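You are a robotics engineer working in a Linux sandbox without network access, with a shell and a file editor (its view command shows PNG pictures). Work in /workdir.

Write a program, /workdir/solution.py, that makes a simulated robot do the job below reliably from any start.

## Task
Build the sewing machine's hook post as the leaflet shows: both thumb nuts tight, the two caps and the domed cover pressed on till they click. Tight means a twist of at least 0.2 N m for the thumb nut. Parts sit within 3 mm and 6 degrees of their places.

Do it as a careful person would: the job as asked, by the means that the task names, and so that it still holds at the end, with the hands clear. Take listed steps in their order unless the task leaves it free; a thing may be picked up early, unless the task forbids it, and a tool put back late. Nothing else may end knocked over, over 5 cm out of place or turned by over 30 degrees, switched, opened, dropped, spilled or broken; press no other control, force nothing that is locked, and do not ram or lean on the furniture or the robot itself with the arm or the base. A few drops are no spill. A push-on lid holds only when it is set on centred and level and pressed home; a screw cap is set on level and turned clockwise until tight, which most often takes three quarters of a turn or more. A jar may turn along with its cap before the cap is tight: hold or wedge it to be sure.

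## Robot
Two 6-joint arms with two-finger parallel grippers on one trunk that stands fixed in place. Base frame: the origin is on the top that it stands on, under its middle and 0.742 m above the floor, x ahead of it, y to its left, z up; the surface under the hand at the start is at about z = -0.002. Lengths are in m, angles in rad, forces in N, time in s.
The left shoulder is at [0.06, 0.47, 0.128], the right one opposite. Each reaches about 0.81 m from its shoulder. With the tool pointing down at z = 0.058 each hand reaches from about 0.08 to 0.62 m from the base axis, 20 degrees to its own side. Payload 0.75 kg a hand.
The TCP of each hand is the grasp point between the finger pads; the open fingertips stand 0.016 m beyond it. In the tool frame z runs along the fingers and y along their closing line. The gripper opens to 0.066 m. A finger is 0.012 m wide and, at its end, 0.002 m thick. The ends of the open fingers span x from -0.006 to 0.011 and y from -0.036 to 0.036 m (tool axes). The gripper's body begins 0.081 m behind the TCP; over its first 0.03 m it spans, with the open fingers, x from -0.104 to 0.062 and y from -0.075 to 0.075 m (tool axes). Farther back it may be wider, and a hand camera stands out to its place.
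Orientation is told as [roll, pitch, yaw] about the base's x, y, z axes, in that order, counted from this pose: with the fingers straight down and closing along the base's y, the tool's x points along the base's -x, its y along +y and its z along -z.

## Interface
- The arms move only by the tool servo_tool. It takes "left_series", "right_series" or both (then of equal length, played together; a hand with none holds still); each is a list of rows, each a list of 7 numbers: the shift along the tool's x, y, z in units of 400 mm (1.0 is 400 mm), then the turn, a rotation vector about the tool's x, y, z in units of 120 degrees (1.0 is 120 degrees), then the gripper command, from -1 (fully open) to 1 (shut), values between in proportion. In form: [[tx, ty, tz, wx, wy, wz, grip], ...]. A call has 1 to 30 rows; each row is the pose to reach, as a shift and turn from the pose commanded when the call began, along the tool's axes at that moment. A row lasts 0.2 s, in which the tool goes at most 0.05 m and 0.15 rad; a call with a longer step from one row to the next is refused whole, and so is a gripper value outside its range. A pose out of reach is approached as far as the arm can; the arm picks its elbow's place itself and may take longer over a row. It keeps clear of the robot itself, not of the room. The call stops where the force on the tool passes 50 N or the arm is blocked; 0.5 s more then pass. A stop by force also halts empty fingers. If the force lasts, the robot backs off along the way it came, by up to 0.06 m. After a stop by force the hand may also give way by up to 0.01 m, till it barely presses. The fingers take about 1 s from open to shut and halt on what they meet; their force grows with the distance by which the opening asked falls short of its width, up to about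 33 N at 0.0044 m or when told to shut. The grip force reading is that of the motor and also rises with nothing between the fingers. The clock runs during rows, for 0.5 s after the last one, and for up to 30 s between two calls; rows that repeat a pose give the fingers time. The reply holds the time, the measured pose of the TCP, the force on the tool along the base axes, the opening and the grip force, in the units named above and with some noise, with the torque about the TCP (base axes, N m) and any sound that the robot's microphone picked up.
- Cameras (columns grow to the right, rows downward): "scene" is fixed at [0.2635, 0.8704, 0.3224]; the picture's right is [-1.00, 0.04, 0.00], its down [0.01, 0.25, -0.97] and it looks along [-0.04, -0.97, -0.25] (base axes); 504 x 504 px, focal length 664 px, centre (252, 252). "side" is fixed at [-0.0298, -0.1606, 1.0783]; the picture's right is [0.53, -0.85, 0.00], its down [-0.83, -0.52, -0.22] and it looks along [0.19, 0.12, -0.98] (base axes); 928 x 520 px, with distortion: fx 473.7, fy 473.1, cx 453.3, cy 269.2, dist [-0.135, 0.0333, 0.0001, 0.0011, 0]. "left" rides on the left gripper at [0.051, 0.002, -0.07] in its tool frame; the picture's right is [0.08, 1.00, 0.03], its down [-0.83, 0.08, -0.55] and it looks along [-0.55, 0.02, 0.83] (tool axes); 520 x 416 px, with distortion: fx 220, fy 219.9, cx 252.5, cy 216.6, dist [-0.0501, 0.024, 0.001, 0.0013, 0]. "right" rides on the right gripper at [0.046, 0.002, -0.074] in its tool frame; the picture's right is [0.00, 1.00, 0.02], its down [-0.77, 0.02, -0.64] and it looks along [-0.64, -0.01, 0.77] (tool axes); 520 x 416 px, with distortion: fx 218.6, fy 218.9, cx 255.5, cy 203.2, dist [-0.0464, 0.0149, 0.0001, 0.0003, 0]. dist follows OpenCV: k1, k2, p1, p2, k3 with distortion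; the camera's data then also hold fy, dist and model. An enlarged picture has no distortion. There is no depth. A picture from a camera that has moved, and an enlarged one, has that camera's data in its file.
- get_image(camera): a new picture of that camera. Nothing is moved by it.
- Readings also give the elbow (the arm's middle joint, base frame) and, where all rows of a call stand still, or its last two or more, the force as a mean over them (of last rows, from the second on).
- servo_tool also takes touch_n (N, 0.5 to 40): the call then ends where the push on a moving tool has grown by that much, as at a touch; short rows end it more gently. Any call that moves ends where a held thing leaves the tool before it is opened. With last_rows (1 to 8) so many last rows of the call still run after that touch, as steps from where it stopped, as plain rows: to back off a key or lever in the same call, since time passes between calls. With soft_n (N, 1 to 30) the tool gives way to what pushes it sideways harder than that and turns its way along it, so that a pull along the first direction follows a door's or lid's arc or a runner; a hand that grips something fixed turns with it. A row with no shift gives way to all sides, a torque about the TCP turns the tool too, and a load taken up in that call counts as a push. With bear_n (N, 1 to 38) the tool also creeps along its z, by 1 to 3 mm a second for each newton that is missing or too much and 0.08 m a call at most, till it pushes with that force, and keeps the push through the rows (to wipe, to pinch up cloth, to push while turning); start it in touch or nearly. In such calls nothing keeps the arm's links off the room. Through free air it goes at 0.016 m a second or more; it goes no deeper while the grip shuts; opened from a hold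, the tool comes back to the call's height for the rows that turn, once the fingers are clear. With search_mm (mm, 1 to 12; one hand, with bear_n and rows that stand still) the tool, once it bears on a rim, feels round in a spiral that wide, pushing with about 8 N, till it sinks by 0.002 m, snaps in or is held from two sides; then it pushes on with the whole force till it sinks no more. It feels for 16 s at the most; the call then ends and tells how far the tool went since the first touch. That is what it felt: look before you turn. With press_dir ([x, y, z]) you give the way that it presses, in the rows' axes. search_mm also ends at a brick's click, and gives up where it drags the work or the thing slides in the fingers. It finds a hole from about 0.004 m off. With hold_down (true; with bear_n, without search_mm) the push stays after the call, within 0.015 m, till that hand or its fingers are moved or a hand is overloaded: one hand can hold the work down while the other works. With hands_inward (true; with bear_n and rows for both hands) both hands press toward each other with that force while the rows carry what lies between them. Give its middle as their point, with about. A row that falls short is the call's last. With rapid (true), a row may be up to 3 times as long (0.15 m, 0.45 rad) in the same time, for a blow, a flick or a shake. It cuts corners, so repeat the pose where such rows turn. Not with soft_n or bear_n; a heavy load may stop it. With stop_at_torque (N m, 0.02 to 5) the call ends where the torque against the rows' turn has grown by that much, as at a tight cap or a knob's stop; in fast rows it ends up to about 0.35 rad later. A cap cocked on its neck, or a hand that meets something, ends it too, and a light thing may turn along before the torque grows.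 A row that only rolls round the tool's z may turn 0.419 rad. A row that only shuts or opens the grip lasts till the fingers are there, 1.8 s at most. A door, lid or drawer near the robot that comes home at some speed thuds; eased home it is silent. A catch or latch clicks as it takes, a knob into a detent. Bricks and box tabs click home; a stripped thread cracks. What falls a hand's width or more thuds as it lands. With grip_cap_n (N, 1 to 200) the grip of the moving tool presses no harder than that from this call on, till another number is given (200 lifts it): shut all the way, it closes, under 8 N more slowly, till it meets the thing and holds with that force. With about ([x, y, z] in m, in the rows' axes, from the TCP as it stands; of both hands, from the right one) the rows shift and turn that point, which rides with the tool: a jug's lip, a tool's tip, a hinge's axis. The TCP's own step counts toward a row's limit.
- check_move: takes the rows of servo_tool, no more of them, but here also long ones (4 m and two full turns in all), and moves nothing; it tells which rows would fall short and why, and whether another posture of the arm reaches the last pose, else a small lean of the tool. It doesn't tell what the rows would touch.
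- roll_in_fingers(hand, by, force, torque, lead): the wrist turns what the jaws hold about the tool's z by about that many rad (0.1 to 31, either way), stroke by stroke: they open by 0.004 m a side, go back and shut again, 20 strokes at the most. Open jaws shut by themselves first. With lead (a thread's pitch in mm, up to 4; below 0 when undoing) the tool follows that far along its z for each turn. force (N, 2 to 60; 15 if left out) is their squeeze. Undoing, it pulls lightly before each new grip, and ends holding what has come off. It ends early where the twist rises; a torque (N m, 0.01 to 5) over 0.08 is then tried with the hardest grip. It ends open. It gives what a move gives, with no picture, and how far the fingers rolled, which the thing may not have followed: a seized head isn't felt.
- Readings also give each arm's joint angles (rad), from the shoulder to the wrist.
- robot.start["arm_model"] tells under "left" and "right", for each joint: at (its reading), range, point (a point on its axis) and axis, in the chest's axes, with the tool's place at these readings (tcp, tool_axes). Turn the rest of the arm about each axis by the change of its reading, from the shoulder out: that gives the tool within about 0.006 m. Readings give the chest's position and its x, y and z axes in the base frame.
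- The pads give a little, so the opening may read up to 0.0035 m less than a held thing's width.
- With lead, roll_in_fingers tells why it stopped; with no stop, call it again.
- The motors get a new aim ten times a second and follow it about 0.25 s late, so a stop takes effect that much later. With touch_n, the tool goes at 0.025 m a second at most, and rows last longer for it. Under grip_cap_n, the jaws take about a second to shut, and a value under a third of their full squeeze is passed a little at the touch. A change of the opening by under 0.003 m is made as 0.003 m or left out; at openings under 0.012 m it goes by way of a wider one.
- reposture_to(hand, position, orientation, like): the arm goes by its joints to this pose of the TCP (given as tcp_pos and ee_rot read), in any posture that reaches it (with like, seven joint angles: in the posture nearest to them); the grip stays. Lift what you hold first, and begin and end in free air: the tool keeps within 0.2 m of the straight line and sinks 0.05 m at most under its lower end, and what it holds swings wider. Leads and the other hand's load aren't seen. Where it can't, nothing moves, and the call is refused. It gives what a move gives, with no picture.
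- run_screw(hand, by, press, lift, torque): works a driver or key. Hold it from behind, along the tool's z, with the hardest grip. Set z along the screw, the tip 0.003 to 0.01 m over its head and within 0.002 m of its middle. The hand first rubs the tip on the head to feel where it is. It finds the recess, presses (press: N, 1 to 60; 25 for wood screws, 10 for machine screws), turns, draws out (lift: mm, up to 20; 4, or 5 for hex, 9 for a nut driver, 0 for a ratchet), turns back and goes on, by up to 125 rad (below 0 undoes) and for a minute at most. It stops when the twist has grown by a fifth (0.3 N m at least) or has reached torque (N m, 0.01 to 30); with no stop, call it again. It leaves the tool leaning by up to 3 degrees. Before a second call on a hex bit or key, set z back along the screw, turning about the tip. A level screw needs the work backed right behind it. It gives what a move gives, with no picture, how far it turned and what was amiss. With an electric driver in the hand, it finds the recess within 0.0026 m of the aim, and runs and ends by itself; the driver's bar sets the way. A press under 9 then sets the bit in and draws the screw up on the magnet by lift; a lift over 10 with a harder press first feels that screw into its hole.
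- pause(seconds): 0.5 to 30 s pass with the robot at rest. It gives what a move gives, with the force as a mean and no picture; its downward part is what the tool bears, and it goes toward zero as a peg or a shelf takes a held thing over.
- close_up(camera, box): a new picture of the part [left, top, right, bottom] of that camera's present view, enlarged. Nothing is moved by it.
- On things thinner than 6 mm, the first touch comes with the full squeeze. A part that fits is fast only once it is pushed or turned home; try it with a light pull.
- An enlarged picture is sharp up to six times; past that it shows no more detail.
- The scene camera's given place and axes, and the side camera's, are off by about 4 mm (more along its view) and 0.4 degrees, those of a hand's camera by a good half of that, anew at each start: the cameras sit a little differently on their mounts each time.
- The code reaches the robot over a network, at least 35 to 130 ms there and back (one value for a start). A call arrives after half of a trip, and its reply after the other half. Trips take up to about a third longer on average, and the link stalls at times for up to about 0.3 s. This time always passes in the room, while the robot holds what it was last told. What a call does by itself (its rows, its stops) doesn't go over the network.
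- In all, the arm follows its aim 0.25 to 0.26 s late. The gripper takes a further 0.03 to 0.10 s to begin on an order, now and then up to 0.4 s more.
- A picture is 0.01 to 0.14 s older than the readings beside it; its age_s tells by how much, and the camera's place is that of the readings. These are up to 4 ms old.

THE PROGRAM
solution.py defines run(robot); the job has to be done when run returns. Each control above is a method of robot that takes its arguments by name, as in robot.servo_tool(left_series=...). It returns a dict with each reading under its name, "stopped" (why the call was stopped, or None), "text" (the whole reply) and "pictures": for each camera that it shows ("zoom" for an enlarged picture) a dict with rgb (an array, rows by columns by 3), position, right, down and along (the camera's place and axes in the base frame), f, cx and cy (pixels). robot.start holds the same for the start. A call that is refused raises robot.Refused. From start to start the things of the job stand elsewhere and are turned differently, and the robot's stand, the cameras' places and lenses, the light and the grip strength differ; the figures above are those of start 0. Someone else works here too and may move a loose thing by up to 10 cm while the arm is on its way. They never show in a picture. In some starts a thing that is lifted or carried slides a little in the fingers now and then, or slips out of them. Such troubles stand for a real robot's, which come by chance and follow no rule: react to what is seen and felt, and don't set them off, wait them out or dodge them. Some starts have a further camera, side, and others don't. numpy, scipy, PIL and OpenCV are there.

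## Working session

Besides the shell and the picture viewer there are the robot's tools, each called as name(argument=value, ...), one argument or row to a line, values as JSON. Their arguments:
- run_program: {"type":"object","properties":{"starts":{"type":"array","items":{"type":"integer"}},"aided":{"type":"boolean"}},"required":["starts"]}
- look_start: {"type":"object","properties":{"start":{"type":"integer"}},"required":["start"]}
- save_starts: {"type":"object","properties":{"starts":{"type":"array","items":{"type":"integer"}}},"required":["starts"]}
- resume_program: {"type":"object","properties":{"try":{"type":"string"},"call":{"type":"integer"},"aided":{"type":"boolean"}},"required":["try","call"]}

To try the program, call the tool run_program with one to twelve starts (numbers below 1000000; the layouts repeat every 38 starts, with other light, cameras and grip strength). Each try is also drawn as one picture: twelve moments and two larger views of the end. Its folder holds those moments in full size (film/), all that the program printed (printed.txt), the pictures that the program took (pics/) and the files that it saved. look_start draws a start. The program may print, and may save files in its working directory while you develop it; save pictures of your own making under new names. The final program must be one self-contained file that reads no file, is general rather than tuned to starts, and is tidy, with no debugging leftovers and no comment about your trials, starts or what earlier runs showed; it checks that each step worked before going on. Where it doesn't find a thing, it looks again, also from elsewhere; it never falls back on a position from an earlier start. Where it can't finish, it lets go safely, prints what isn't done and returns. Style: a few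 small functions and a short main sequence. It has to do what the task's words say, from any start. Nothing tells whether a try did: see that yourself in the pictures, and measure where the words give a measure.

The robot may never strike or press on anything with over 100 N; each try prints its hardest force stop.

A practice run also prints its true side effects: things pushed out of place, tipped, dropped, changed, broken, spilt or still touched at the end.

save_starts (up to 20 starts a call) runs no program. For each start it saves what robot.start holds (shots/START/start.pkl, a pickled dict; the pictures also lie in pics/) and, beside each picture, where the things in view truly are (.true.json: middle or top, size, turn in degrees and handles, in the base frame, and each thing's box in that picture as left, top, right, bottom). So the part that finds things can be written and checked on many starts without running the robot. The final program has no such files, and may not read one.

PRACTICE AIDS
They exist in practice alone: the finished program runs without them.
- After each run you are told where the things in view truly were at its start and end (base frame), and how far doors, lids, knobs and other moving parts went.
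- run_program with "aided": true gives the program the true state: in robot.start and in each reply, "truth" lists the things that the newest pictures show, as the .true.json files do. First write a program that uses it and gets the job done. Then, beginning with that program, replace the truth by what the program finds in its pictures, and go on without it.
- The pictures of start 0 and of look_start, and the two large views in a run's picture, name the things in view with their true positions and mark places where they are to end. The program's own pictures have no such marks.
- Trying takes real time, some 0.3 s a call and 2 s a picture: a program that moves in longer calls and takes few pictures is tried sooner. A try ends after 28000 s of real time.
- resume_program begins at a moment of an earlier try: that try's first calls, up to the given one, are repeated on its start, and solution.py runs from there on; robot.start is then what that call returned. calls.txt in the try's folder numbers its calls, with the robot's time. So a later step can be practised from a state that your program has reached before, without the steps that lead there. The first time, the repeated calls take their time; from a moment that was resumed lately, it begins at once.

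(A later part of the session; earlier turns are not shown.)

```bash
cd /workdir; cat dev/src/d_vision.py dev/src/e_arm.py
```

```text
# ---------------------------------------------------------------- seeing

class View:
    """An undistorted picture, the pose of its camera, and what stands in its way."""

    def __init__(self, picture, camera, screens=()):
        self.rgb, self.f, self.camera = picture["rgb"], picture["f"], camera
        self.centre = np.array([picture["cx"], picture["cy"]]) - 0.5
        self.size = np.array(self.rgb.shape[1::-1])
        self.screens = [s.moved(inv(camera)) for s in screens]
        self.tone = cv2.GaussianBlur(self.rgb.astype(np.float32), (0, 0), 0.6)
        self.maps = {}

    @property
    def eye(self):
        return self.camera[:3, 3]

    def project(self, points):
        local = (points - self.eye) @ self.camera[:3, :3]
        return local[..., :2] / np.maximum(local[..., 2:], MM) * self.f + self.centre

    def hit(self, pixel, point, normal=Z):
        """Where a pixel's ray meets the plane through a point."""
        ray = self.camera[:3, :3] @ np.r_[(pixel - self.centre) / self.f, 1]
        return self.eye + ray * ((point - self.eye) @ normal) / (ray @ normal)

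    def inside(self, pixels, margin=3):
        return ((pixels > margin) & (pixels < self.size - 1 - margin)).all(-1)

    def shows(self, points, shapes):
        """Which points lie in the picture and are hidden by none of the shapes."""
        seen = self.inside(self.project(points))
        for screen in self.screens:
            seen[seen] = screen.thickness(carry(inv(self.camera), points[seen]), np.zeros(3)) < 0.5 * MM
        for shape in shapes:
            seen[seen] = shape.thickness(points[seen], self.eye) < 0.5 * MM
        return seen

    def visible(self, shape, others=()):
        seen = shape.facing(self.eye)
        seen[seen] = self.shows(shape.edges[seen, 0], [shape, *others])
        return seen

    def strokes(self, middle, run):
        """Pixel, direction and length in the picture of pieces of edge."""
        step = self.project(middle + run / 2) - self.project(middle - run / 2)
        return self.project(middle), unit(step), norm(step, axis=-1)

    def crossings(self, pixels, along, reach):
        """Offsets and strengths of the picture's edges across each stroke."""
        steps = np.arange(-reach - 2, reach + 3)
        line = pixels[:, None] + steps[:, None] * (along[:, None, ::-1] * [-1, 1])
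        left, middle, right = (cv2.remap(self.tone, (line + k * along[:, None]).astype(np.float32), None,
                                         cv2.INTER_LINEAR, borderMode=cv2.BORDER_REPLICATE) for k in (-2, 0, 2))
        mean = (left + middle + right) / 3
        slope = norm(mean[:, 2:] - mean[:, :-2], axis=2) / 2
        askew = norm(right - left, axis=2)[:, 2:-2] / 4
        before, here, after = slope[:, :-2], slope[:, 1:-1], slope[:, 2:]
        peak = (here >= before) & (here > after)
        offset = steps[2:-2] + peak * (after - before) / np.maximum(4 * here - 2 * before - 2 * after, 1e-6)
        faint = FAINT * (mean[:, 2:-2].mean(2) + 20)
        return offset, peak * here ** 2 / (here ** 2 + faint + 4 * askew ** 2)


FAINT = 0.06


@dataclass
class Match:
    pose: np.ndarray
    quality: float
    information: np.ndarray
    length: float


def fit(views, shape, start, doubt, others=(), blur=6.0):
    """Refine a shape's pose until its edges lie on those of the pictures.

    doubt holds the start pose's standard deviations along and about the shape's own axes.
    """
    now, prior = start, np.diag(np.asarray(doubt, float) ** -2)
    finest = max(0.8, 0.2 * MM * views[0].f / norm(views[0].eye - start[:3, 3]))
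    widths = np.geomspace(blur, finest, max(2, int(np.log2(blur) * 1.5) + 1))
    for stage, width in enumerate(widths):
        if stage in (0, len(widths) // 2):
            placed = shape.moved(now)
            chosen = [(v, shape.edges[v.visible(placed, others)]) for v in views]
        probes = [Probe(v, edges, now, int(3 * width) + 2) for v, edges in chosen if len(edges) > 5]
        if not probes:
            return Match(start, 0.0, np.zeros((6, 6)), 0.0)
        for _ in range(4):
            slopes, misses, weights, lengths = map(np.concatenate, zip(*(p.pull(now, width) for p in probes)))
            pulls = slopes.T * weights * np.minimum(lengths, 12) / 12 / width ** 2
            information = pulls @ slopes
            step = np.linalg.solve(information + prior, pulls @ misses + prior @ gap(inv(now) @ start, np.eye(4)))
            now = now @ pose(step[:3], step[3:])
    return Match(now, weights @ lengths / lengths.sum(), information, lengths.sum())


class Probe:
    """The edges that one picture offers near those of a shape."""

    def __init__(self, view, edges, start, reach):
        self.view, self.points = view, edges[:, 0]
        self.pixels, along, self.lengths = view.strokes(carry(start, self.points), edges[:, 1] @ start[:3, :3].T)
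        self.across = along[:, ::-1] * [-1, 1]
        self.offsets, self.strengths = view.crossings(self.pixels, along, reach)

    def pull(self, now, width):
        """For each piece of edge: its slope against the pose, its miss, its weight and its length."""
        view, rows = self.view, np.arange(len(self.points))
        relative = inv(view.camera) @ now
        local = carry(relative, self.points)
        depth = np.maximum(local[:, 2:], MM)
        flat = local[:, :2] / depth
        misses = self.offsets - ((flat * view.f + view.centre - self.pixels) * self.across).sum(1)[:, None]
        weights = self.strengths * np.exp(-0.5 * (misses / (1.3 * width)) ** 2)
        best = weights.argmax(1)
        slope = np.c_[self.across, -(self.across * flat).sum(1)] * view.f / depth @ relative[:3, :3]
        return np.c_[slope, np.cross(self.points, slope)], misses[rows, best], weights[rows, best], self.lengths


def camera_pose(picture):
    axes = np.column_stack([picture[k] for k in ("right", "down", "along")])
    return pose(picture["position"], Rotation.from_matrix(axes).as_matrix())


def overlay(view, shapes, others=(), k=1):  #D
    im = np.ascontiguousarray((255 * (view.rgb[..., ::-1] / 255.) ** 0.7).astype(np.uint8))  #D
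    im = cv2.resize(im, None, fx=k, fy=k, interpolation=cv2.INTER_CUBIC)  #D
    for i, s in enumerate(shapes):  #D
        e = s.edges[view.visible(s, [o for o in [*shapes, *others] if o is not s])]  #D
        for a, b in zip(view.project(e[:, 0] - e[:, 1] * .2), view.project(e[:, 0] + e[:, 1] * .2)):  #D
            cv2.line(im, tuple((((a + .5) * k - .5) * 16).astype(int)), tuple((((b + .5) * k - .5) * 16).astype(int)), [(0, 0, 255), (255, 0, 255), (0, 255, 255), (255, 128, 0)][i % 4], 1, cv2.LINE_AA, 4)  #D
    return im  #D


def edge_map(view, slack):
    """How well each of eight directions matches an edge, on a grid that is slack pixels wide."""
    if slack not in view.maps:
        small = cv2.resize(view.tone, None, fx=1 / slack, fy=1 / slack, interpolation=cv2.INTER_AREA)
        dx, dy = (cv2.Sobel(small, -1, *order) / 8 for order in ((1, 0), (0, 1)))
        energy = [((dy * np.cos(a) - dx * np.sin(a)) ** 2).sum(2) for a in np.arange(8, dtype=np.float32) * np.pi / 8]
        faint = 3 * FAINT * (small.mean(2) + 20)
        view.maps[slack] = np.array([cv2.GaussianBlur(e / (e + faint + 6 * energy[k - 4]), (0, 0), 0.6)
                                     for k, e in enumerate(energy)])
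    return view.maps[slack]


def sweep(view, shape, guesses, reach, slack, others=(), plane=Z, keep=3):
    """Slide each guessed pose by up to reach pixels along a plane; the best (score, pose) pairs."""
    maps, span = edge_map(view, slack), int(np.ceil(reach / slack))
    maps = np.pad(maps, ((0, 0), (2 * span + 1,) * 2, (2 * span + 1,) * 2), constant_values=0.15)
    windows = np.lib.stride_tricks.sliding_window_view(maps, (2 * span + 1,) * 2, (1, 2))
    results, middle = [], shape.edges[:, 0].mean(0)
    for guess in guesses:
        eye = carry(inv(guess), view.eye)
        edges = shape.edges[shape.facing(eye)]
        lengths = norm(np.cross(edges[:, 1], unit(eye - middle)), axis=1).cumsum()
        edges = edges[np.searchsorted(lengths, np.linspace(0, lengths[-1], 200, endpoint=False))]
        edges = edges[shape.thickness(edges[:, 0], eye) < 0.5 * MM]
        for other in others:
            edges = edges[other.thickness(carry(guess, edges[:, 0]), view.eye) < 0.5 * MM]
        pixels, along, _ = view.strokes(carry(guess, edges[:, 0]), edges[:, 1] @ guess[:3, :3].T)
        direction = np.rint(np.arctan2(along[:, 1], along[:, 0]) * 8 / np.pi).astype(int) % 8
        u, v = np.clip((pixels + 0.5) // slack + span + 1, 0, np.array(windows.shape[2:0:-1]) - 1).astype(int).T
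        scores = windows[direction, v, u].sum(0) / (len(u) + 3)
        shift = (np.array(np.unravel_index(scores.argmax(), scores.shape))[::-1] - span) * slack
        old = carry(guess, middle)
        results.append((scores.max(), pose(view.hit(view.project(old) + shift, old, plane) - old) @ guess))
    return sorted(results, key=lambda r: -r[0])[:keep]


# ---------------------------------------------------------------- one arm

WIDE = 66 * MM
STIFFNESS = np.array([43, 265, 227, 78, 37, 10.4])
ROW_UNITS = np.repeat([0.4, 120 * DEG], 3)
FINGER_BALLS = np.array([(x, y, z, r) for xs, y, z, r in [
    ((-3.5, 1.5, 6.5), 1.7, 14.3, 1.7), ((-3, 7), 3, 9, 3), ((-2, 7), 6, 0, 5), ((-5, 8), 10, -12, 7),
    ((-9, 9), 13, -27, 9), ((-17, 0, 17), 16, -46, 11), ((-9, 9), 17, -65, 11)] for x in xs]) * MM
HAND_BALLS = np.array([(x, y, -83, 11) for x in (-9, 9) for y in range(-66, 67, 22)]
                      + [(x, y, -96, 6) for x in (-26, 26) for y in (-50, -25, 0, 25, 50)]
                      + [(51, 0, -82, 14), (-93, 0, -113, 25), (-66, 0, -120, 22), (-10, 0, -120, 28),
                         (0, 0, -160, 34), (0, 0, -200, 34)]) * MM


def turns(axis, angles):
    return Rotation.from_rotvec(np.reshape(angles, (-1, 1)) * axis).as_matrix().reshape(*np.shape(angles), 3, 3)


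class Arm:
    """An arm and its camera. Poses are true ones; the errors of the readings are kept apart."""

    def __init__(self, robot, side):
        self.robot, self.side, self.clicks = robot, side, 0
        model, used = robot.start["arm_model"][side], [0, 1, 3, 4, 5, 6]
        points = np.array([model["point"][k] for k in (1, 3, 5)] + [model["tcp"]]) + robot.start["chest position"]
        self.shoulder, self.links = points[0], norm(np.diff(points, axis=0), axis=1)
        self.note(robot.start)
        zero = (self.solve(self.read) - np.array(model["at"])[used]) * [0, 1, 1, 0, 1, 0]
        self.limits = np.array(model["range"])[used].T + zero + [[0.12], [-0.12]]
        self.limits[0, [2, 4]] = 0.42, 0.25
        self.lens = robot.start["pictures"][side]
        self.given_mount = self.mount = inv(self.read) @ camera_pose(self.lens)
        self.errors, self.fix = np.zeros((5, 6)), np.eye(4)
        self.aim, self.jaws, self.load, self.grasp = self.read, WIDE, None, None

    def chain(self, joints):
        """Hand poses, elbows and wrists for joint angles."""
        q = np.moveaxis(joints, -1, 0)
        upper = turns(Z, q[0]) @ turns(Y, q[1])
        fore = upper @ turns(Y, q[2])
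        hand = np.broadcast_to(np.eye(4), (*q.shape[1:], 4, 4)).copy()
        hand[..., :3, :3] = fore @ turns(X, q[3]) @ turns(Y, q[4]) @ turns(X, q[5]) @ turns(Y, np.pi / 2)
        elbow = self.shoulder + upper[..., 0] * self.links[0]
        wrist = elbow + fore[..., 0] * self.links[1]
        hand[..., :3, 3] = wrist + hand[..., :3, 2] * self.links[2]
        return hand, elbow, wrist

    def solve(self, hand):
        """Joint angles for hand poses, elbow up."""
        a, b, c = self.links
        x, y, z = np.moveaxis(hand[..., :3, 3] - hand[..., :3, 2] * c - self.shoulder, -1, 0)
        bend = np.arccos(np.clip((x * x + y * y + z * z - a * a - b * b) / (2 * a * b), -1, 1))
        pitch = -np.arctan2(z, np.hypot(x, y)) - np.arctan2(b * np.sin(bend), a + b * np.cos(bend))
        m = turns(Y, -pitch - bend) @ turns(Z, -np.arctan2(y, x)) @ hand[..., :3, :3] @ turns(Y, -np.pi / 2)
        return np.stack([np.arctan2(y, x), pitch, bend, np.arctan2(m[..., 1, 0], -m[..., 2, 0]),
                         np.arccos(np.clip(m[..., 0, 0], -1, 1)), np.arctan2(m[..., 0, 1], m[..., 0, 2])], -1)

    def ease(self, joints):
        """How far (rad) the joints are from their limits."""
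        return np.minimum(joints - self.limits[0], self.limits[1] - joints).min(-1)

    def error(self, q):
        return sum(e * term for e, term in zip(self.errors, (1, np.sin(q), np.cos(q), np.sin(2 * q), np.cos(2 * q))))

    def true(self, read):
        q = self.solve(read)
        return self.fix @ self.chain(q + self.error(q))[0]

    def as_read(self, hand):
        """The joint readings that go with a hand pose."""
        q = self.solve(inv(self.fix) @ hand)
        return q - self.error(q - self.error(q))

    @property
    def lag(self):
        """How far the joints trail their aim."""
        return self.solve(self.aim) - self.solve(self.read)

    def give(self, point):
        """How the aim for a point of the hand must shift and turn, per metre down, for it to press straight down."""
        q, at = self.solve(self.hand), pose(point)
        slopes = np.array([gap(hand @ at, self.hand @ at) for hand in self.chain(q + 1e-4 * np.eye(6))[0]])
        step = slopes[:, 2] / STIFFNESS @ slopes
        return -step / step[2]

    def trimmed(self, goal, point):
        """The goal, tipped a little about a point, so that the wrist rather than the sticky big joints makes small moves."""
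        tip, wrist = carry(goal, point), -self.links[2] * Z
        lever, outward = carry(goal, wrist) - tip, unit((carry(goal, wrist) - self.shoulder) * [1, 1, 0])
        turn = np.cross(lever, outward) * (carry(self.hand, wrist) - tip - lever).dot(outward) / (lever @ lever)
        return pose(tip, unit(turn) * min(norm(turn), 0.7 * DEG)) @ pose(-tip) @ goal

    @property
    def hand(self):
        return self.true(self.read)

    @property
    def opening(self):
        return self.reply[self.side + "_width"]

    @property
    def force(self):
        return np.array(self.reply.get(self.side + "_mean force", self.reply[self.side + "_force"]))

    @property
    def torque(self):
        return np.array(self.reply[self.side + "_ft_torque"])

    def balls(self, joints, opening, load=None):
        """Centres and radii of balls that fill the fingers, the hand, the load and the forearm."""
        finger = FINGER_BALLS + [0, opening / 2, 0, 0]
        local = np.concatenate([np.c_[finger, finger * [1, -1, 1, 1]].reshape(-1, 4), HAND_BALLS] + ([load.balls()] if load else []))
        hand, elbow, wrist = self.chain(joints)
        forearm = np.moveaxis(np.linspace(elbow, wrist, 6, endpoint=False), 0, -2)
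        return np.concatenate([carry(hand, local[:, :3]), forearm], -2), np.r_[local[:, 3], [40 * MM] * 6]

    def bulk(self, whole=True, hand=None):
        """The arm as an obstacle, with or without its hand."""
        hand, elbow, wrist = self.chain(self.solve(self.hand if hand is None else hand))
        cube = np.array(list(itertools.product((-1, 1), repeat=3))) * 35 * MM
        outline = carry(hand, np.array([(x, y * s, z) for s in (-1, 1) for x, y, z in [
            (0, 38, 16), (28, 60, -45), (-28, 60, -45), (65, 10, -80), (20, 75, -85), (-20, 75, -85),
            (-115, 22, -95), (-115, 22, -135), (35, 35, -220), (-35, 35, -220)]]) * MM)
        return bulk_of(np.r_[self.shoulder + cube, elbow + cube], np.r_[elbow + cube, wrist + cube], *[outline] * whole)

    def listen(self, reply):
        self.clicks += any(sound in reply["text"] for sound in ("click", "snap"))
        return reply

    def note(self, reply):
        self.reply = reply
        self.listen(reply)
        turn = Rotation.from_euler("xyz", reply[self.side + "_ee_rot"]).as_matrix() @ DOWN
        self.read = pose(reply[self.side + "_tcp_pos"], turn)

    def send(self, poses, hold=0, lag=None, **options):
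        """Lead the hand through the poses, the joints' aim keeping its lead or taking a new one; False if stopped short."""
        lags = np.linspace(self.lag, self.lag if lag is None else lag, len(poses) + 1)[1:]
        aims = [self.aim, *self.chain(self.as_read(np.array(poses)) + lags)[0]]
        aims = [p for a, b in zip(aims, aims[1:]) for p in between(a, b, 45 * MM)]
        while aims:
            steps = (gap(inv(self.aim) @ p, np.eye(4)) / ROW_UNITS for p in aims[:30 - hold])
            rows = [[*map(float, step), float(np.clip(1 - 2 * self.jaws / WIDE, -1, 1))]
                    for step in itertools.takewhile(lambda s: norm(s[:3]) < 1 and norm(s[3:]) < 1, steps)]
            self.aim, aims = aims[len(rows) - 1], aims[len(rows):]
            rows += rows[-1:] * (0 if aims else hold)
            self.note(self.robot.servo_tool(**{self.side + "_series": rows}, **options))
            DBG.call(self, len(rows), options)  #D
            stopped = self.reply["stopped"] or "out of reach" in self.reply["text"]
            if stopped:
                self.aim = self.read
            if self.load and self.opening < 2 * MM:
                name, self.load = self.load.name, None
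                raise Lost(f"the {name} has slipped out of the fingers")
            if stopped:
                return False
        return True

    def slide(self, goal, pace=20 * MM, **options):
        """Go straight to a pose, by about so much a row, starting and ending softly."""
        start = self.hand
        shares = np.sin(np.linspace(0, np.pi / 2, len(between(start, goal, pace)) * 3 // 2 + 4)[1:]) ** 2
        return self.send([nudge(start, gap(goal, start) * share) for share in shares], **options)

    def settle(self, goal, slack, point=np.zeros(3), below=2.5 * MM):
        """Come down on a pose, making up for the joints' friction until a point of the hand is within slack."""
        at = pose(point)
        for attempt in range(12):
            miss = gap(self.trimmed(goal, point) @ at, self.hand @ at)
            DBG.log('  settle', miss * 1e3, self.force, self.lag * 1e3) if slack < MM else 0  #D
            if norm(miss[:2]) < slack * (1 + attempt / 10) and -slack < miss[2] < below and norm(miss[3:]) < 15 * slack:
                return
            if norm(miss[:3]) > 8 * MM:
                miss = gap(goal @ at, self.hand @ at)
            miss[:2] *= 0.8 if attempt else 1
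            miss[2] = miss[2] * (miss[2] > below) if miss[2] > 0 else min(0.8 * miss[2], miss[2] + 2 * MM)
            if not self.slide(nudge(self.hand @ at, miss) @ inv(at), 6 * MM):
                raise Trouble("the hand was stopped short")
        if norm(gap(goal @ at, self.hand @ at)[:3]) > 3 * slack + below:
            raise Trouble("the hand does not get to its place")

    def set_jaws(self, opening, **options):
        self.jaws = opening
        self.send([self.hand], **options)

    def close_up(self, low, high):
        reply = self.robot.close_up(camera=self.side, box=[int(round(v)) for v in (*low, *high)])
        picture = self.listen(reply)["pictures"]["zoom"]
        self.read = camera_pose(picture) @ inv(self.given_mount)
        return picture

    def view(self, picture):
        return View(picture, self.hand @ self.mount, [both_fingers(FINGER, self.opening).moved(self.hand)])

    def look(self, points=None, margin=12.0):
        """An enlarged picture of the points, or of all that the camera sees."""
        size = np.array(self.lens["rgb"].shape[1::-1])
        low, high = np.zeros(2), size
        if points is not None:
            local = carry(inv(self.hand @ self.mount), points)
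            flat = local[:, :2] / np.maximum(local[:, 2:], MM)
            square = np.minimum((flat ** 2).sum(1, keepdims=True), 2.5)
            bent = flat * (1 + self.lens["dist"][0] * square + self.lens["dist"][1] * square ** 2)
            pixels = bent * self.lens["f"] + [self.lens["cx"], self.lens["cy"]]
            low, high = np.clip(pixels.min(0) - margin, 0, size), np.clip(pixels.max(0) + margin, 0, size)
        half = size * np.clip(((high - low) / size).max(), 1 / 6, 1) / 2
        middle = np.clip((low + high) / 2, half, size - half)
        return self.view(self.close_up(middle - half, middle + half))

    def look_around(self):
        """All that the camera sees, pieced together from nine enlarged pictures at one exposure."""
        size, whole = np.array(self.lens["rgb"].shape[1::-1]), {key: 3 * self.lens[key] for key in ("f", "cx", "cy")}
        canvas = np.zeros((*3 * size[::-1], 3), np.uint8)
        for corner, share in [((0, 0), 1), *((c, 0.36) for c in itertools.product((0, 0.32, 0.64), repeat=2))]:
            tile = self.close_up(size * corner, size * corner + share * size)
            k = whole["f"] / tile["f"]
            warp = np.c_[k * np.eye(2), [whole[key] - 0.5 - k * (tile[key] - 0.5) for key in ("cx", "cy")]]
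            piece, cover = (cv2.warpAffine(image, warp, 3 * size) for image in (tile["rgb"], np.ones(tile["rgb"].shape[:2])))
            piece, old = piece[cover > 0.99], canvas[cover > 0.99]
            canvas[cover > 0.99] = 0.8 * piece if share == 1 else np.minimum(piece * old.mean(0) / piece.mean(0) + 0.5, 255)
        return self.view(dict(whole, rgb=canvas))
```

```bash
cd /workdir; cat dev/src/f_bench.py dev/src/h_survey.py
```

```text
# ---------------------------------------------------------------- the bench

@dataclass(eq=False)
class Thing:
    name: str
    shape: Shape
    pose: np.ndarray
    seat: np.ndarray = None
    rise: float = 25 * MM

    @property
    def body(self):
        return self.shape.moved(self.pose)

    @property
    def middle(self):
        corners = self.shape.corners
        return carry(self.pose, (corners.min(0) + corners.max(0)) / 2)


class Bench:
    """What is known of the work: the plate, the parts on it, and the loose things around it."""

    def __init__(self, robot):
        self.arms = [Arm(robot, side) for side in ("left", "right")]
        self.random = np.random.default_rng(0)
        self.scale, self.origin, self.leaflet = 1.0, None, None
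        self.built, self.loose, self.sightings, self.letdowns = [], [], [], []
        self.unseen = [HEADROOM]

    @property
    def level(self):
        return self.origin[2, 3]

    def shape(self, name):
        return SHAPES[name].moved(scale=self.scale)

    def obstacles(self, arm, but=()):
        room = block((900, 700, -50), (900, 700, 0)) + block((900, 50, 0), (900, 50, 900)).at((0, 425, 0))
        leaflet = self.leaflet or LEAFLET.moved(self.origin @ pose(0.14 * Y), 1.25)
        things = [t.body for t in self.built + self.loose if t not in but]
        return [room.moved(self.origin), leaflet, TRUNK, *self.unseen, *things,
                *(other.bulk() for other in self.arms if arm and other is not arm)]


def gaps(arm, joints, obstacles, opening=WIDE, load=None):
    """The room around each ball of the arm and its load, in each posture."""
    centres, radii = arm.balls(joints, opening, load)
    points = centres.reshape(-1, 3)
    distance = np.min([shape.distance(points, 0.08) for shape in obstacles], axis=0)
    return distance.reshape(centres.shape[:-1]) - radii


def clearance(*args):
    return gaps(*args).min(-1)


def route(bench, arm, goal):
    """A smooth way through joint space to a hand pose that keeps clear of everything."""
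    ends = arm.solve(np.array([arm.hand, goal]))
    obstacles = bench.obstacles(arm, [arm.load])
    load = arm.load.shape.moved(arm.grasp) if arm.load else None
    t = np.linspace(0, 1, 41)[:, None]
    line, waves = ends[0] + t * (ends[1] - ends[0]), np.sin(np.pi * t * [1, 2, 3])
    at_ends, eased = clearance(arm, ends, obstacles, arm.opening, load), min(0, arm.ease(ends).min())

    def judge(bends):
        joints = line + waves @ bends
        hands = arm.chain(joints)[0][..., :3, 3]
        away = norm(hands[:, :, None] - hands[:, None, [0, -1]], axis=-1)
        wanted = np.minimum(30 * MM, (at_ends + 0.15 * away).min(-1))
        lack = np.maximum(wanted - clearance(arm, joints, obstacles, arm.opening, load), 0)
        lack += 0.2 * np.maximum(eased - arm.ease(joints), 0)
        length = (np.diff(joints, axis=1) ** 2 @ [3, 3, 2, 1, 1, 0.5]).sum(1)
        return lack.mean(1) + 0.2 * lack.max(1) + 0.002 * length, lack.max(1)

    bends = np.zeros((7, 3, 6))
    bends[:, :, 1] = -np.outer([0, 0.05, 0.1, 0.2, 0.3, 0.45, 0.6], [1, 0, 0.25])
    for attempt in range(40):
        cost, lack = judge(bends)
        best, lack = bends[cost.argmin()], lack[cost.argmin()]
        if lack < (2 + 0.2 * attempt) * MM:
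            t = np.linspace(0, 1, 400)[:, None]
            DBG.log('route', attempt, lack * 1e3) if attempt > 5 else 0  #D
            return ends[0] + t * (ends[1] - ends[0]) + np.sin(np.pi * t * [1, 2, 3]) @ best
        bends = best + bench.random.normal(size=(16, 3, 6)) * np.linspace(0, 0.25, 16)[:, None, None] / [[1], [2], [3]]
    raise Trouble("no clear way for the arm")


def travel(bench, arm, goal):
    """Bring the hand to a pose by a clear way."""
    arm.fix = np.eye(4)
    for _ in range(3):
        joints = route(bench, arm, goal)
        hands = arm.chain(joints)[0]
        shifts = norm(np.diff(hands[:, :3, 3], axis=0), axis=1)
        twists = norm(np.diff(hands[:, :3, :3], axis=0), axis=(1, 2)) / np.sqrt(2)
        effort = np.r_[0, np.max([shifts / 0.035, twists / 0.13, abs(np.diff(joints, axis=0)).max(1) / 0.16], 0).cumsum()]
        marks = np.linspace(0, effort[-1], int(effort[-1]) + 2)[1:]
        if arm.send(hands[np.searchsorted(effort, marks - 1e-9)], hold=2) or norm(gap(goal, arm.hand)) < 0.03:
            return
    raise Trouble("the arm was stopped on its way")


def vantages(bench, arm, targets, near, far, slant):
    """Reachable, clear hand poses from which the camera sees each target, so far off the fingers' direction."""
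    count = len(targets)
    sight = turns(Y, -slant) @ Z
    lean = Rotation.from_rotvec(bench.random.normal(size=(count, 3)) * [0.45, 0.45, 0]).as_matrix()
    hands = np.tile(np.eye(4), (count, 1, 1))
    hands[:, :3, :3] = lean @ turns(Z, bench.random.uniform(0, 2 * np.pi, count)) @ DOWN @ turns(Y, slant)
    sights = arm.mount[:3, 3] + bench.random.uniform(near, far, (count, 1)) * sight
    hands[:, :3, 3] = targets - np.einsum("nij,nj->ni", hands[:, :3, :3], sights)
    hands = hands[arm.ease(arm.solve(hands)) > 0.1]
    stands = [other.bulk(hand=home(other)) for other in bench.arms if other is not arm]
    return hands[clearance(arm, arm.solve(hands), [*bench.obstacles(None), *stands]) > 25 * MM]


def home(arm):
    return pose(arm.shoulder + [0.2, 0, 0.16], DOWN)


def parked(arm):
    return norm(gap(home(arm), arm.hand)[:3]) < 0.04


def take_turn(bench, arm):
    """Clear the bench for one arm: any other folds away in front of its own shoulder."""
    for other in bench.arms:
        if other is not arm and not parked(other):
            travel(bench, other, home(other))


# ---------------------------------------------------------------- calibration

def find_fingers(arm):
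    """Correct the camera's place on the hand by where it sees the fingertips."""
    tips = both_fingers(FINGERTIP, arm.opening)
    view = arm.look(carry(arm.hand, tips.edges[tips.edges[:, 0, 2] > 0, 0]))
    view.screens, ahead = [], view.camera[:3, 2]
    guesses = sweep(view, tips, [pose(ahead * d * MM) @ arm.hand for d in range(-8, 9)], 40, 3, plane=ahead)
    match = max((fit([view], tips, guess, spread(2.5, 0.15)) for _, guess in guesses), key=lambda m: m.quality)
    DBG.log('fingers', arm.side, match.quality, gap(inv(arm.hand) @ match.pose, np.eye(4)) * 1e3)  #D
    if match.quality > 0.55:
        arm.mount = inv(match.pose) @ view.camera
    arm.seen_mount = arm.mount


def find_plate(bench):
    """A first pose of the plate, from whichever hand sees it best."""
    for pitch, x in (0.1, 0.27), (-0.1, 0.27), (0.25, 0.24), (0, 0.33), (0, 0.2):
        matches = []
        for arm in sorted(bench.arms, key=lambda arm: abs(arm.hand[1, 3])):
            side = np.sign(arm.shoulder[1])
            arm.slide(pose([x, 0.14 * side, 0.29], turns(X, -0.3 * side) @ turns(Y, pitch) @ DOWN), 25 * MM)
            view = arm.look()
            places = [view.hit(view.size * [u, 0.22], np.zeros(3)) for u in (0.25, 0.5, 0.75)]
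            guesses = [pose(p, Z * a * DEG) for p in places for a in range(0, 360, 4)]
            for _, guess in sweep(view, PLATE, guesses, 90, 3, keep=6):
                matches += [fit([view], PLATE, guess @ pose(turn=Z * a), spread(20, 4), blur=8) for a in (0, np.pi)]
        best = max(matches, key=lambda m: m.quality * min(m.length / 600, 1))
        DBG.log('plate', best.quality, best.length, gap(best.pose, np.eye(4)))  #D
        if best.quality > 0.65:
            return pose(best.pose[:3, 3], Z * np.arctan2(best.pose[1, 0], best.pose[0, 0]))
    raise Trouble("the base plate is not to be seen")


def sight_plate(bench, arm):
    """Measure the plate from where the hand is, and renew the calibration."""
    plate, first = bench.shape("plate"), sum(s[0] is arm for s in bench.sightings) < 2
    view = arm.look(carry(bench.origin, plate.corners), 40 if first else 5)
    guesses = [bench.origin @ pose(turn=Z * a * DEG) for a in (range(-12, 13, 3) if first else [0])]
    match = max((fit([view], plate, guess, spread(15, 4 if first else 1.5), blur=8)
                 for _, guess in sweep(view, plate, guesses, 75, 3)), key=lambda m: m.quality)
    DBG.keep('sight', view, pose=match.pose, scale=bench.scale, side=arm.side, read=arm.read, mount=arm.seen_mount)  #D
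    DBG.log('sight', arm.side, match.quality, gap(match.pose, bench.origin) * 1e3)  #D
    if match.quality > 0.65:
        weight = np.linalg.cholesky(inv(inv(match.information + np.eye(6)) + np.diag(spread(0.2, 0.05) ** 2))).T
        seen = inv(view.camera) @ match.pose
        bench.sightings.append((arm, arm.read, pose(seen[:3, 3] / bench.scale, seen[:3, :3]), weight))
        adjust(bench)


def adjust(bench):
    """The joint errors, camera mounts, plate pose and size of the parts that best explain all sightings."""
    start, sizes = bench.origin, np.array([0.04, 0.004, 0.004, 0.003, 0.003])[:, None]

    def misfit(x):
        bench.origin, bench.scale = nudge(start, np.r_[x[:3], 0, 0, x[3]] * 0.01), 1 + 0.05 * x[4]
        misses = [x[4:], [(bench.level + 0.005) / 0.006]]
        for arm, own in zip(bench.arms, x[5:].reshape(2, 6, 6)):
            step = own[5] * spread(0.4, 0.25)
            arm.errors, arm.mount = own[:5] * sizes, pose(step[:3], step[3:]) @ arm.seen_mount
            sightings = [s[1:] for s in bench.sightings if s[0] is arm]
            if sightings:
                reads, seen, weights = map(np.array, zip(*sightings))
                seen[:, :3, 3] *= bench.scale
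                off = inv(bench.origin) @ arm.true(reads) @ arm.mount @ seen
                off = np.einsum("nij,nj->ni", weights, np.c_[off[:, :3, 3], Rotation.from_matrix(off[:, :3, :3]).as_rotvec()])
                misses.append((off / (1 + (off / 4) ** 2) ** 0.25).ravel())
        return np.concatenate(misses)

    misfit(least_squares(misfit, np.zeros(77), max_nfev=25).x)
    bench.built = [Thing("plate", bench.shape("plate"), bench.origin, bench.origin)]


def calibrate(bench):
    """Learn where each hand truly is by looking at the plate in many postures."""
    for arm in bench.arms:
        find_fingers(arm)
    bench.origin = find_plate(bench)
    for arm in bench.arms:
        sight_plate(bench, arm)
    for arm in bench.arms:
        take_turn(bench, arm)
        hands = vantages(bench, arm, [bench.origin[:3, 3]] * 1500, 0.22, 0.46, 7 * DEG)
        joints, visited = arm.solve(hands) * [3, 2, 2, 1, 1, 0.4], [arm.solve(arm.hand) * [3, 2, 2, 1, 1, 0.4]]
        chosen = []
        for _ in range(7):
            chosen.append(norm(joints[:, None] - np.array(visited), axis=2).min(1).argmax())
            visited.append(joints[chosen[-1]])
        for k in sorted(chosen, key=lambda k: joints[k, 5]):
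            travel(bench, arm, hands[k])
            sight_plate(bench, arm)
        if sum(s[0] is arm for s in bench.sightings) < 4:
            raise Trouble(f"the {arm.side} hand could not be calibrated")
    DBG.log('calibrated', bench.scale, gap(bench.origin, np.eye(4)) * 1e3, [a.errors[0] * 1e3 for a in bench.arms])  #D


# ---------------------------------------------------------------- finding the parts

ROUND = ["bush", "long shaft", "short shaft", "nut", "bearing", "hook", "bobbin", "bobbin cap", "wheel", "dome"]
LARGE = ["column", "long shaft", "short shaft", "shaft block", "head plate", "wheel block"]
TINTS = {"nut": (-1.4, -0.05), "bobbin cap": (-1.1, -0.05), "short shaft": (-1.25, 0.05), "long shaft": (-0.3, 0.1),
         "head plate": (-0.45, -0.35), "bush": (-0.7, 1), "bearing": (-0.45, 0.45), "wheel": (-0.7, 0.8),
         "shaft block": (-0.4, 0.55), "wheel block": (-0.45, 0.65)}
UPRIGHT, LYING, OVERTURNED = (0, 0, 0), (0, 90, 0), (0, 180, 0)
LAID_OUT = {"long shaft": (UPRIGHT, 6), "short shaft": (UPRIGHT, 6), "dome": (LYING, 0)}
FALLEN = {}


def table_spots(bench):
    """Points all over the bare table."""
    spots = carry(bench.origin, list(itertools.product(np.arange(-0.6, 0.61, 0.03), np.arange(-0.39, 0.37, 0.03), [0.01])))
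    return spots[np.minimum(TRUNK.distance(spots, 0.01), LEAFLET.moved(bench.origin @ pose(0.18 * Y)).distance(spots, 0.01)) > 0]


def sharpness(eye, spots):
    """How well, from 0 to 1, things at the spots can be told from an eye."""
    sight = eye - spots
    return np.clip((0.65 - norm(sight, axis=-1)) / 0.2, 0, 1) * np.clip((unit(sight)[..., 2] - 0.45) / 0.25, 0, 1)


def overview(bench, spots, worth, earlier):
    """A wide picture, from a new place, that shows most of the spots by their worth."""
    options = []
    for arm in bench.arms:
        hands = vantages(bench, arm, bench.random.choice(spots, 600, p=worth / worth.sum()), 0.24, 0.44, 35 * DEG)
        cameras = hands @ arm.mount
        x, y, z = np.moveaxis(carry(inv(cameras), spots), -1, 0)
        seen = (abs(x) < 1.05 * z) & (abs(y) < 0.8 * z)
        seen[seen] = both_fingers(FINGER, WIDE - 12 * MM).thickness(carry(inv(hands), spots)[seen], arm.mount[:3, 3]) < MM
        gains = (seen * sharpness(cameras[:, None, :3, 3], spots) * np.sqrt(abs(z) / norm([x, y, z], axis=0))) @ worth
        for view in earlier:
            gains *= np.minimum(norm(cameras[:, :3, 3] - view.eye, axis=1) / 0.12, 1)
        options += [(gain * (0.8 if parked(arm) else 1), arm, hand) for gain, hand in zip(gains, hands)]
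    if not options:
        raise Trouble("there is nowhere to look from")
    _, arm, hand = max(options, key=lambda option: option[0])
    take_turn(bench, arm)
    travel(bench, arm, hand)
    view = arm.look_around()
    view.screens += [other.bulk(other is not arm).moved(inv(view.camera)) for other in bench.arms]
    return view


def find_leaflet(bench, views):
    """The leaflet's bulk: its front and sides are the outermost long edges behind the plate."""
    def outermost(starts, run):
        points = carry(bench.origin, starts[:, None] + np.linspace(0, 1, 40)[:, None] * run).reshape(-1, 3)
        scores = np.zeros(len(starts))
        for view in views:
            seen, strength = view.shows(points, [TRUNK]), np.zeros(len(points))
            if seen.any():
                pixels, along, _ = view.strokes(points[seen], bench.origin[:3, :3] @ run / 40)
                strength[seen] = view.crossings(pixels, along, 3)[1].max(1)
            scores = np.maximum(scores, strength.reshape(-1, 40).sum(1) / (seen.reshape(-1, 40).sum(1) + 10))
        return starts[(scores > 0.5).argmax()]

    front = outermost(np.linspace([-0.14, 0.135, 0], [-0.14, 0.21, 0], 38), 0.28 * X)[1]
    slope = np.array([0, 0.205, 0.283])
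    ends = [outermost(np.linspace([0.28 * s, front, 0], [0.14 * s, front, 0], 70), 0.6 * slope) for s in (-1, 1)]
    return bulk_of(carry(bench.origin, [end + step for end in ends for step in (-0.01 * Z, slope, slope * Y)]))


def rests(bench, name, fallen):
    """The poses, over the base frame's origin, in which a thing can be found."""
    shape, result = bench.shape(name), []
    for tilt, lift in [LAID_OUT.get(name, (UPRIGHT, 0))] + [(tilt, 0) for tilt in FALLEN.get(name, []) if fallen]:
        rest = pose(turn=np.array(tilt) * DEG)
        corners = carry(rest, shape.corners)
        rest[2, 3] = bench.level + lift * MM * bench.scale - corners[:, 2].min()
        count = 1 if name in ROUND and abs(rest[2, 2]) > 0.99 else int(12 + 260 * np.ptp(corners[:, :2], axis=0).max())
        result += [pose(turn=Z * 2 * np.pi * k / count) @ rest for k in range(count)]
    return result


def busy_pixels(bench, view, known):
    """Pixels, on a coarse grid, with edges where the table should be bare."""
    strength = cv2.dilate(edge_map(view, 3).max(0), np.ones((5, 5)))
    pixels = np.argwhere(strength[2::5, 2::5] > 0.6)[:, ::-1] * 15 + 7
    rays = np.c_[(pixels - view.centre) / view.f, np.ones(len(pixels))] @ view.camera[:3, :3].T
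    points = view.eye + rays * (bench.level + 5 * MM - view.eye[2]) / np.minimum(rays[:, 2:], -0.01)
    x, y, _ = carry(inv(bench.origin), points).T
    bare = (abs(x) < 0.62) & (abs(y + 0.02) < 0.39) & (sharpness(view.eye, points) > 0)
    for shift in np.array([X, -X, Y, -Y]) * 6 * MM:
        bare[bare] = view.shows(points[bare] + shift, known)
    return pixels[bare]


def fit_on_table(view, shape, guess, others=(), blur=4):
    upright = pose(turn=guess[:3, :3])
    match = fit([view], shape.moved(upright), pose(guess[:3, 3]), spread([5, 5, 2], [0.5, 0.5, 5]), others, blur)
    match.pose = match.pose @ upright
    return match


def likeness(view, thing):
    """How well, from 0 to 1, a thing's lightness and redness against the table agree with its kind."""
    inner = view.project(thing.body.edges[:, 0] - MM * thing.body.edges[:, 2:].sum(1))
    outer = view.project(thing.pose[:3, 3] + turns(Z, np.arange(60)) @ X * np.linspace(0.04, 0.1, 60)[:, None])
    own, around = (cv2.remap(view.tone, p[None].astype(np.float32), None, cv2.INTER_LINEAR)[0] + 5 for p in (inner, outer))
    ratio = np.log(np.median(own, axis=0) / np.percentile(around, 70, axis=0))
    light, red = TINTS.get(thing.name, (-0.25, 0))
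    thing.tint = ratio.mean(), ratio[0] - ratio[2]  #D
    return np.exp(-((ratio.mean() - light) / 0.8) ** 4 - ((ratio[0] - ratio[2] - red) / (0.25 + 0.3 * max(red, 0))) ** 4)


def candidates(bench, view, name, pixels, known, fallen, slots):
    """Things of one kind that the picture may show around the pixels, each with the length of edge that speaks for it."""
    shape, guesses, tried = bench.shape(name), [], []
    slack = 5 if np.ptp(shape.corners, axis=0)[:2].max() > 0.1 else 3
    cells = (np.unique(pixels // (30 * slack), axis=0) + 0.5) * 30 * slack
    for rest in rests(bench, name, fallen):
        middle = carry(rest, shape.edges[:, 0].mean(0))
        guesses += [pose(view.hit(cell, middle) - middle) @ rest for cell in cells]
    for guess in slots + [guess for _, guess in sweep(view, shape, guesses, 19 * slack, slack, keep=40)]:
        if len(tried) < 16 and sum(norm((guess - other)[:3, 3]) < 15 * MM for other in tried) < 2:
            tried.append(guess)
            match = fit_on_table(view, shape, guess, known, 1.5 * slack)
            thing = Thing(name, shape, match.pose)
            thing.q = match.quality  #D
            if match.quality > 0.5 and likeness(view, thing) > 0.4 and view.shows(thing.body.edges[::5, 0] + 8 * MM * Z, known).mean() > 0.55:
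                yield (match.quality - 0.45) * match.length * likeness(view, thing), thing


def spot_things(bench, view, names, fallen):
    """The things that best explain one wide picture; the large ones are told first."""
    things = []
    for group in [n for n in LARGE if n in names], [n for n in SHAPES if n in names and n not in LARGE]:
        known = [bench.leaflet, TRUNK, *(t.body for t in bench.built + bench.loose + things)]
        pixels = busy_pixels(bench, view, known)
        slots = [t.pose @ pose(19 * MM * bench.scale * Z, 90 * DEG * Y) for t in bench.loose + things if t.name == "wheel block"]
        claims = [claim for name in group
                  for claim in candidates(bench, view, name, pixels, known, name in fallen, slots * (name == "wheel"))]
        for _, thing in sorted(claims, key=lambda claim: -claim[0]):
            apart = all(t.body.distance(thing.middle[None], 0.1)[0] > 4 * MM for t in things)
            if apart and sum(t.name == thing.name for t in things) < names.count(thing.name):
                things.append(thing)
    return things


def survey(bench, names, fallen=()):
    """Look over the table until each of the named things has been seen in the same place twice."""
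    bench.unseen, bench.loose = [HEADROOM, *(t.body for t in bench.loose)], []
    spots, names, views, hunches = table_spots(bench), list(names), [], []
    looks, likely = np.zeros(len(spots)), np.exp(-norm(spots - bench.origin[:3, 3], axis=1) ** 2 / 0.15)
    while names:
        if len(views) == 24:
            raise Trouble("not found: " + ", ".join(names))
        hints = sum(np.exp(-norm(spots[:, :2] - t.middle[:2], axis=1) ** 2 / 0.002)
                    for t in hunches if t.name.split()[0] in " ".join(names))
        view = overview(bench, spots, likely * 0.2 ** looks + 10 * hints * 0.3 ** looks, views)
        views.append(view)
        bench.leaflet = find_leaflet(bench, views)
        for thing in spot_things(bench, view, names, names if len(views) > 9 else fallen):
            if any(t.name == thing.name and norm((t.pose - thing.pose)[:3, 3]) < 15 * MM
                   and abs(t.pose[:3, 2] @ thing.pose[:3, 2]) > 0.9 for t in hunches):
                names.remove(thing.name)
                bench.loose.append(thing)
            hunches.append(thing)
        looks += view.shows(spots, [bench.leaflet, TRUNK, *(t.body for t in bench.built)]) * sharpness(view.eye, spots)
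        DBG.pano(bench, view, len(views), names, hunches)  #D
    bench.unseen = []
```

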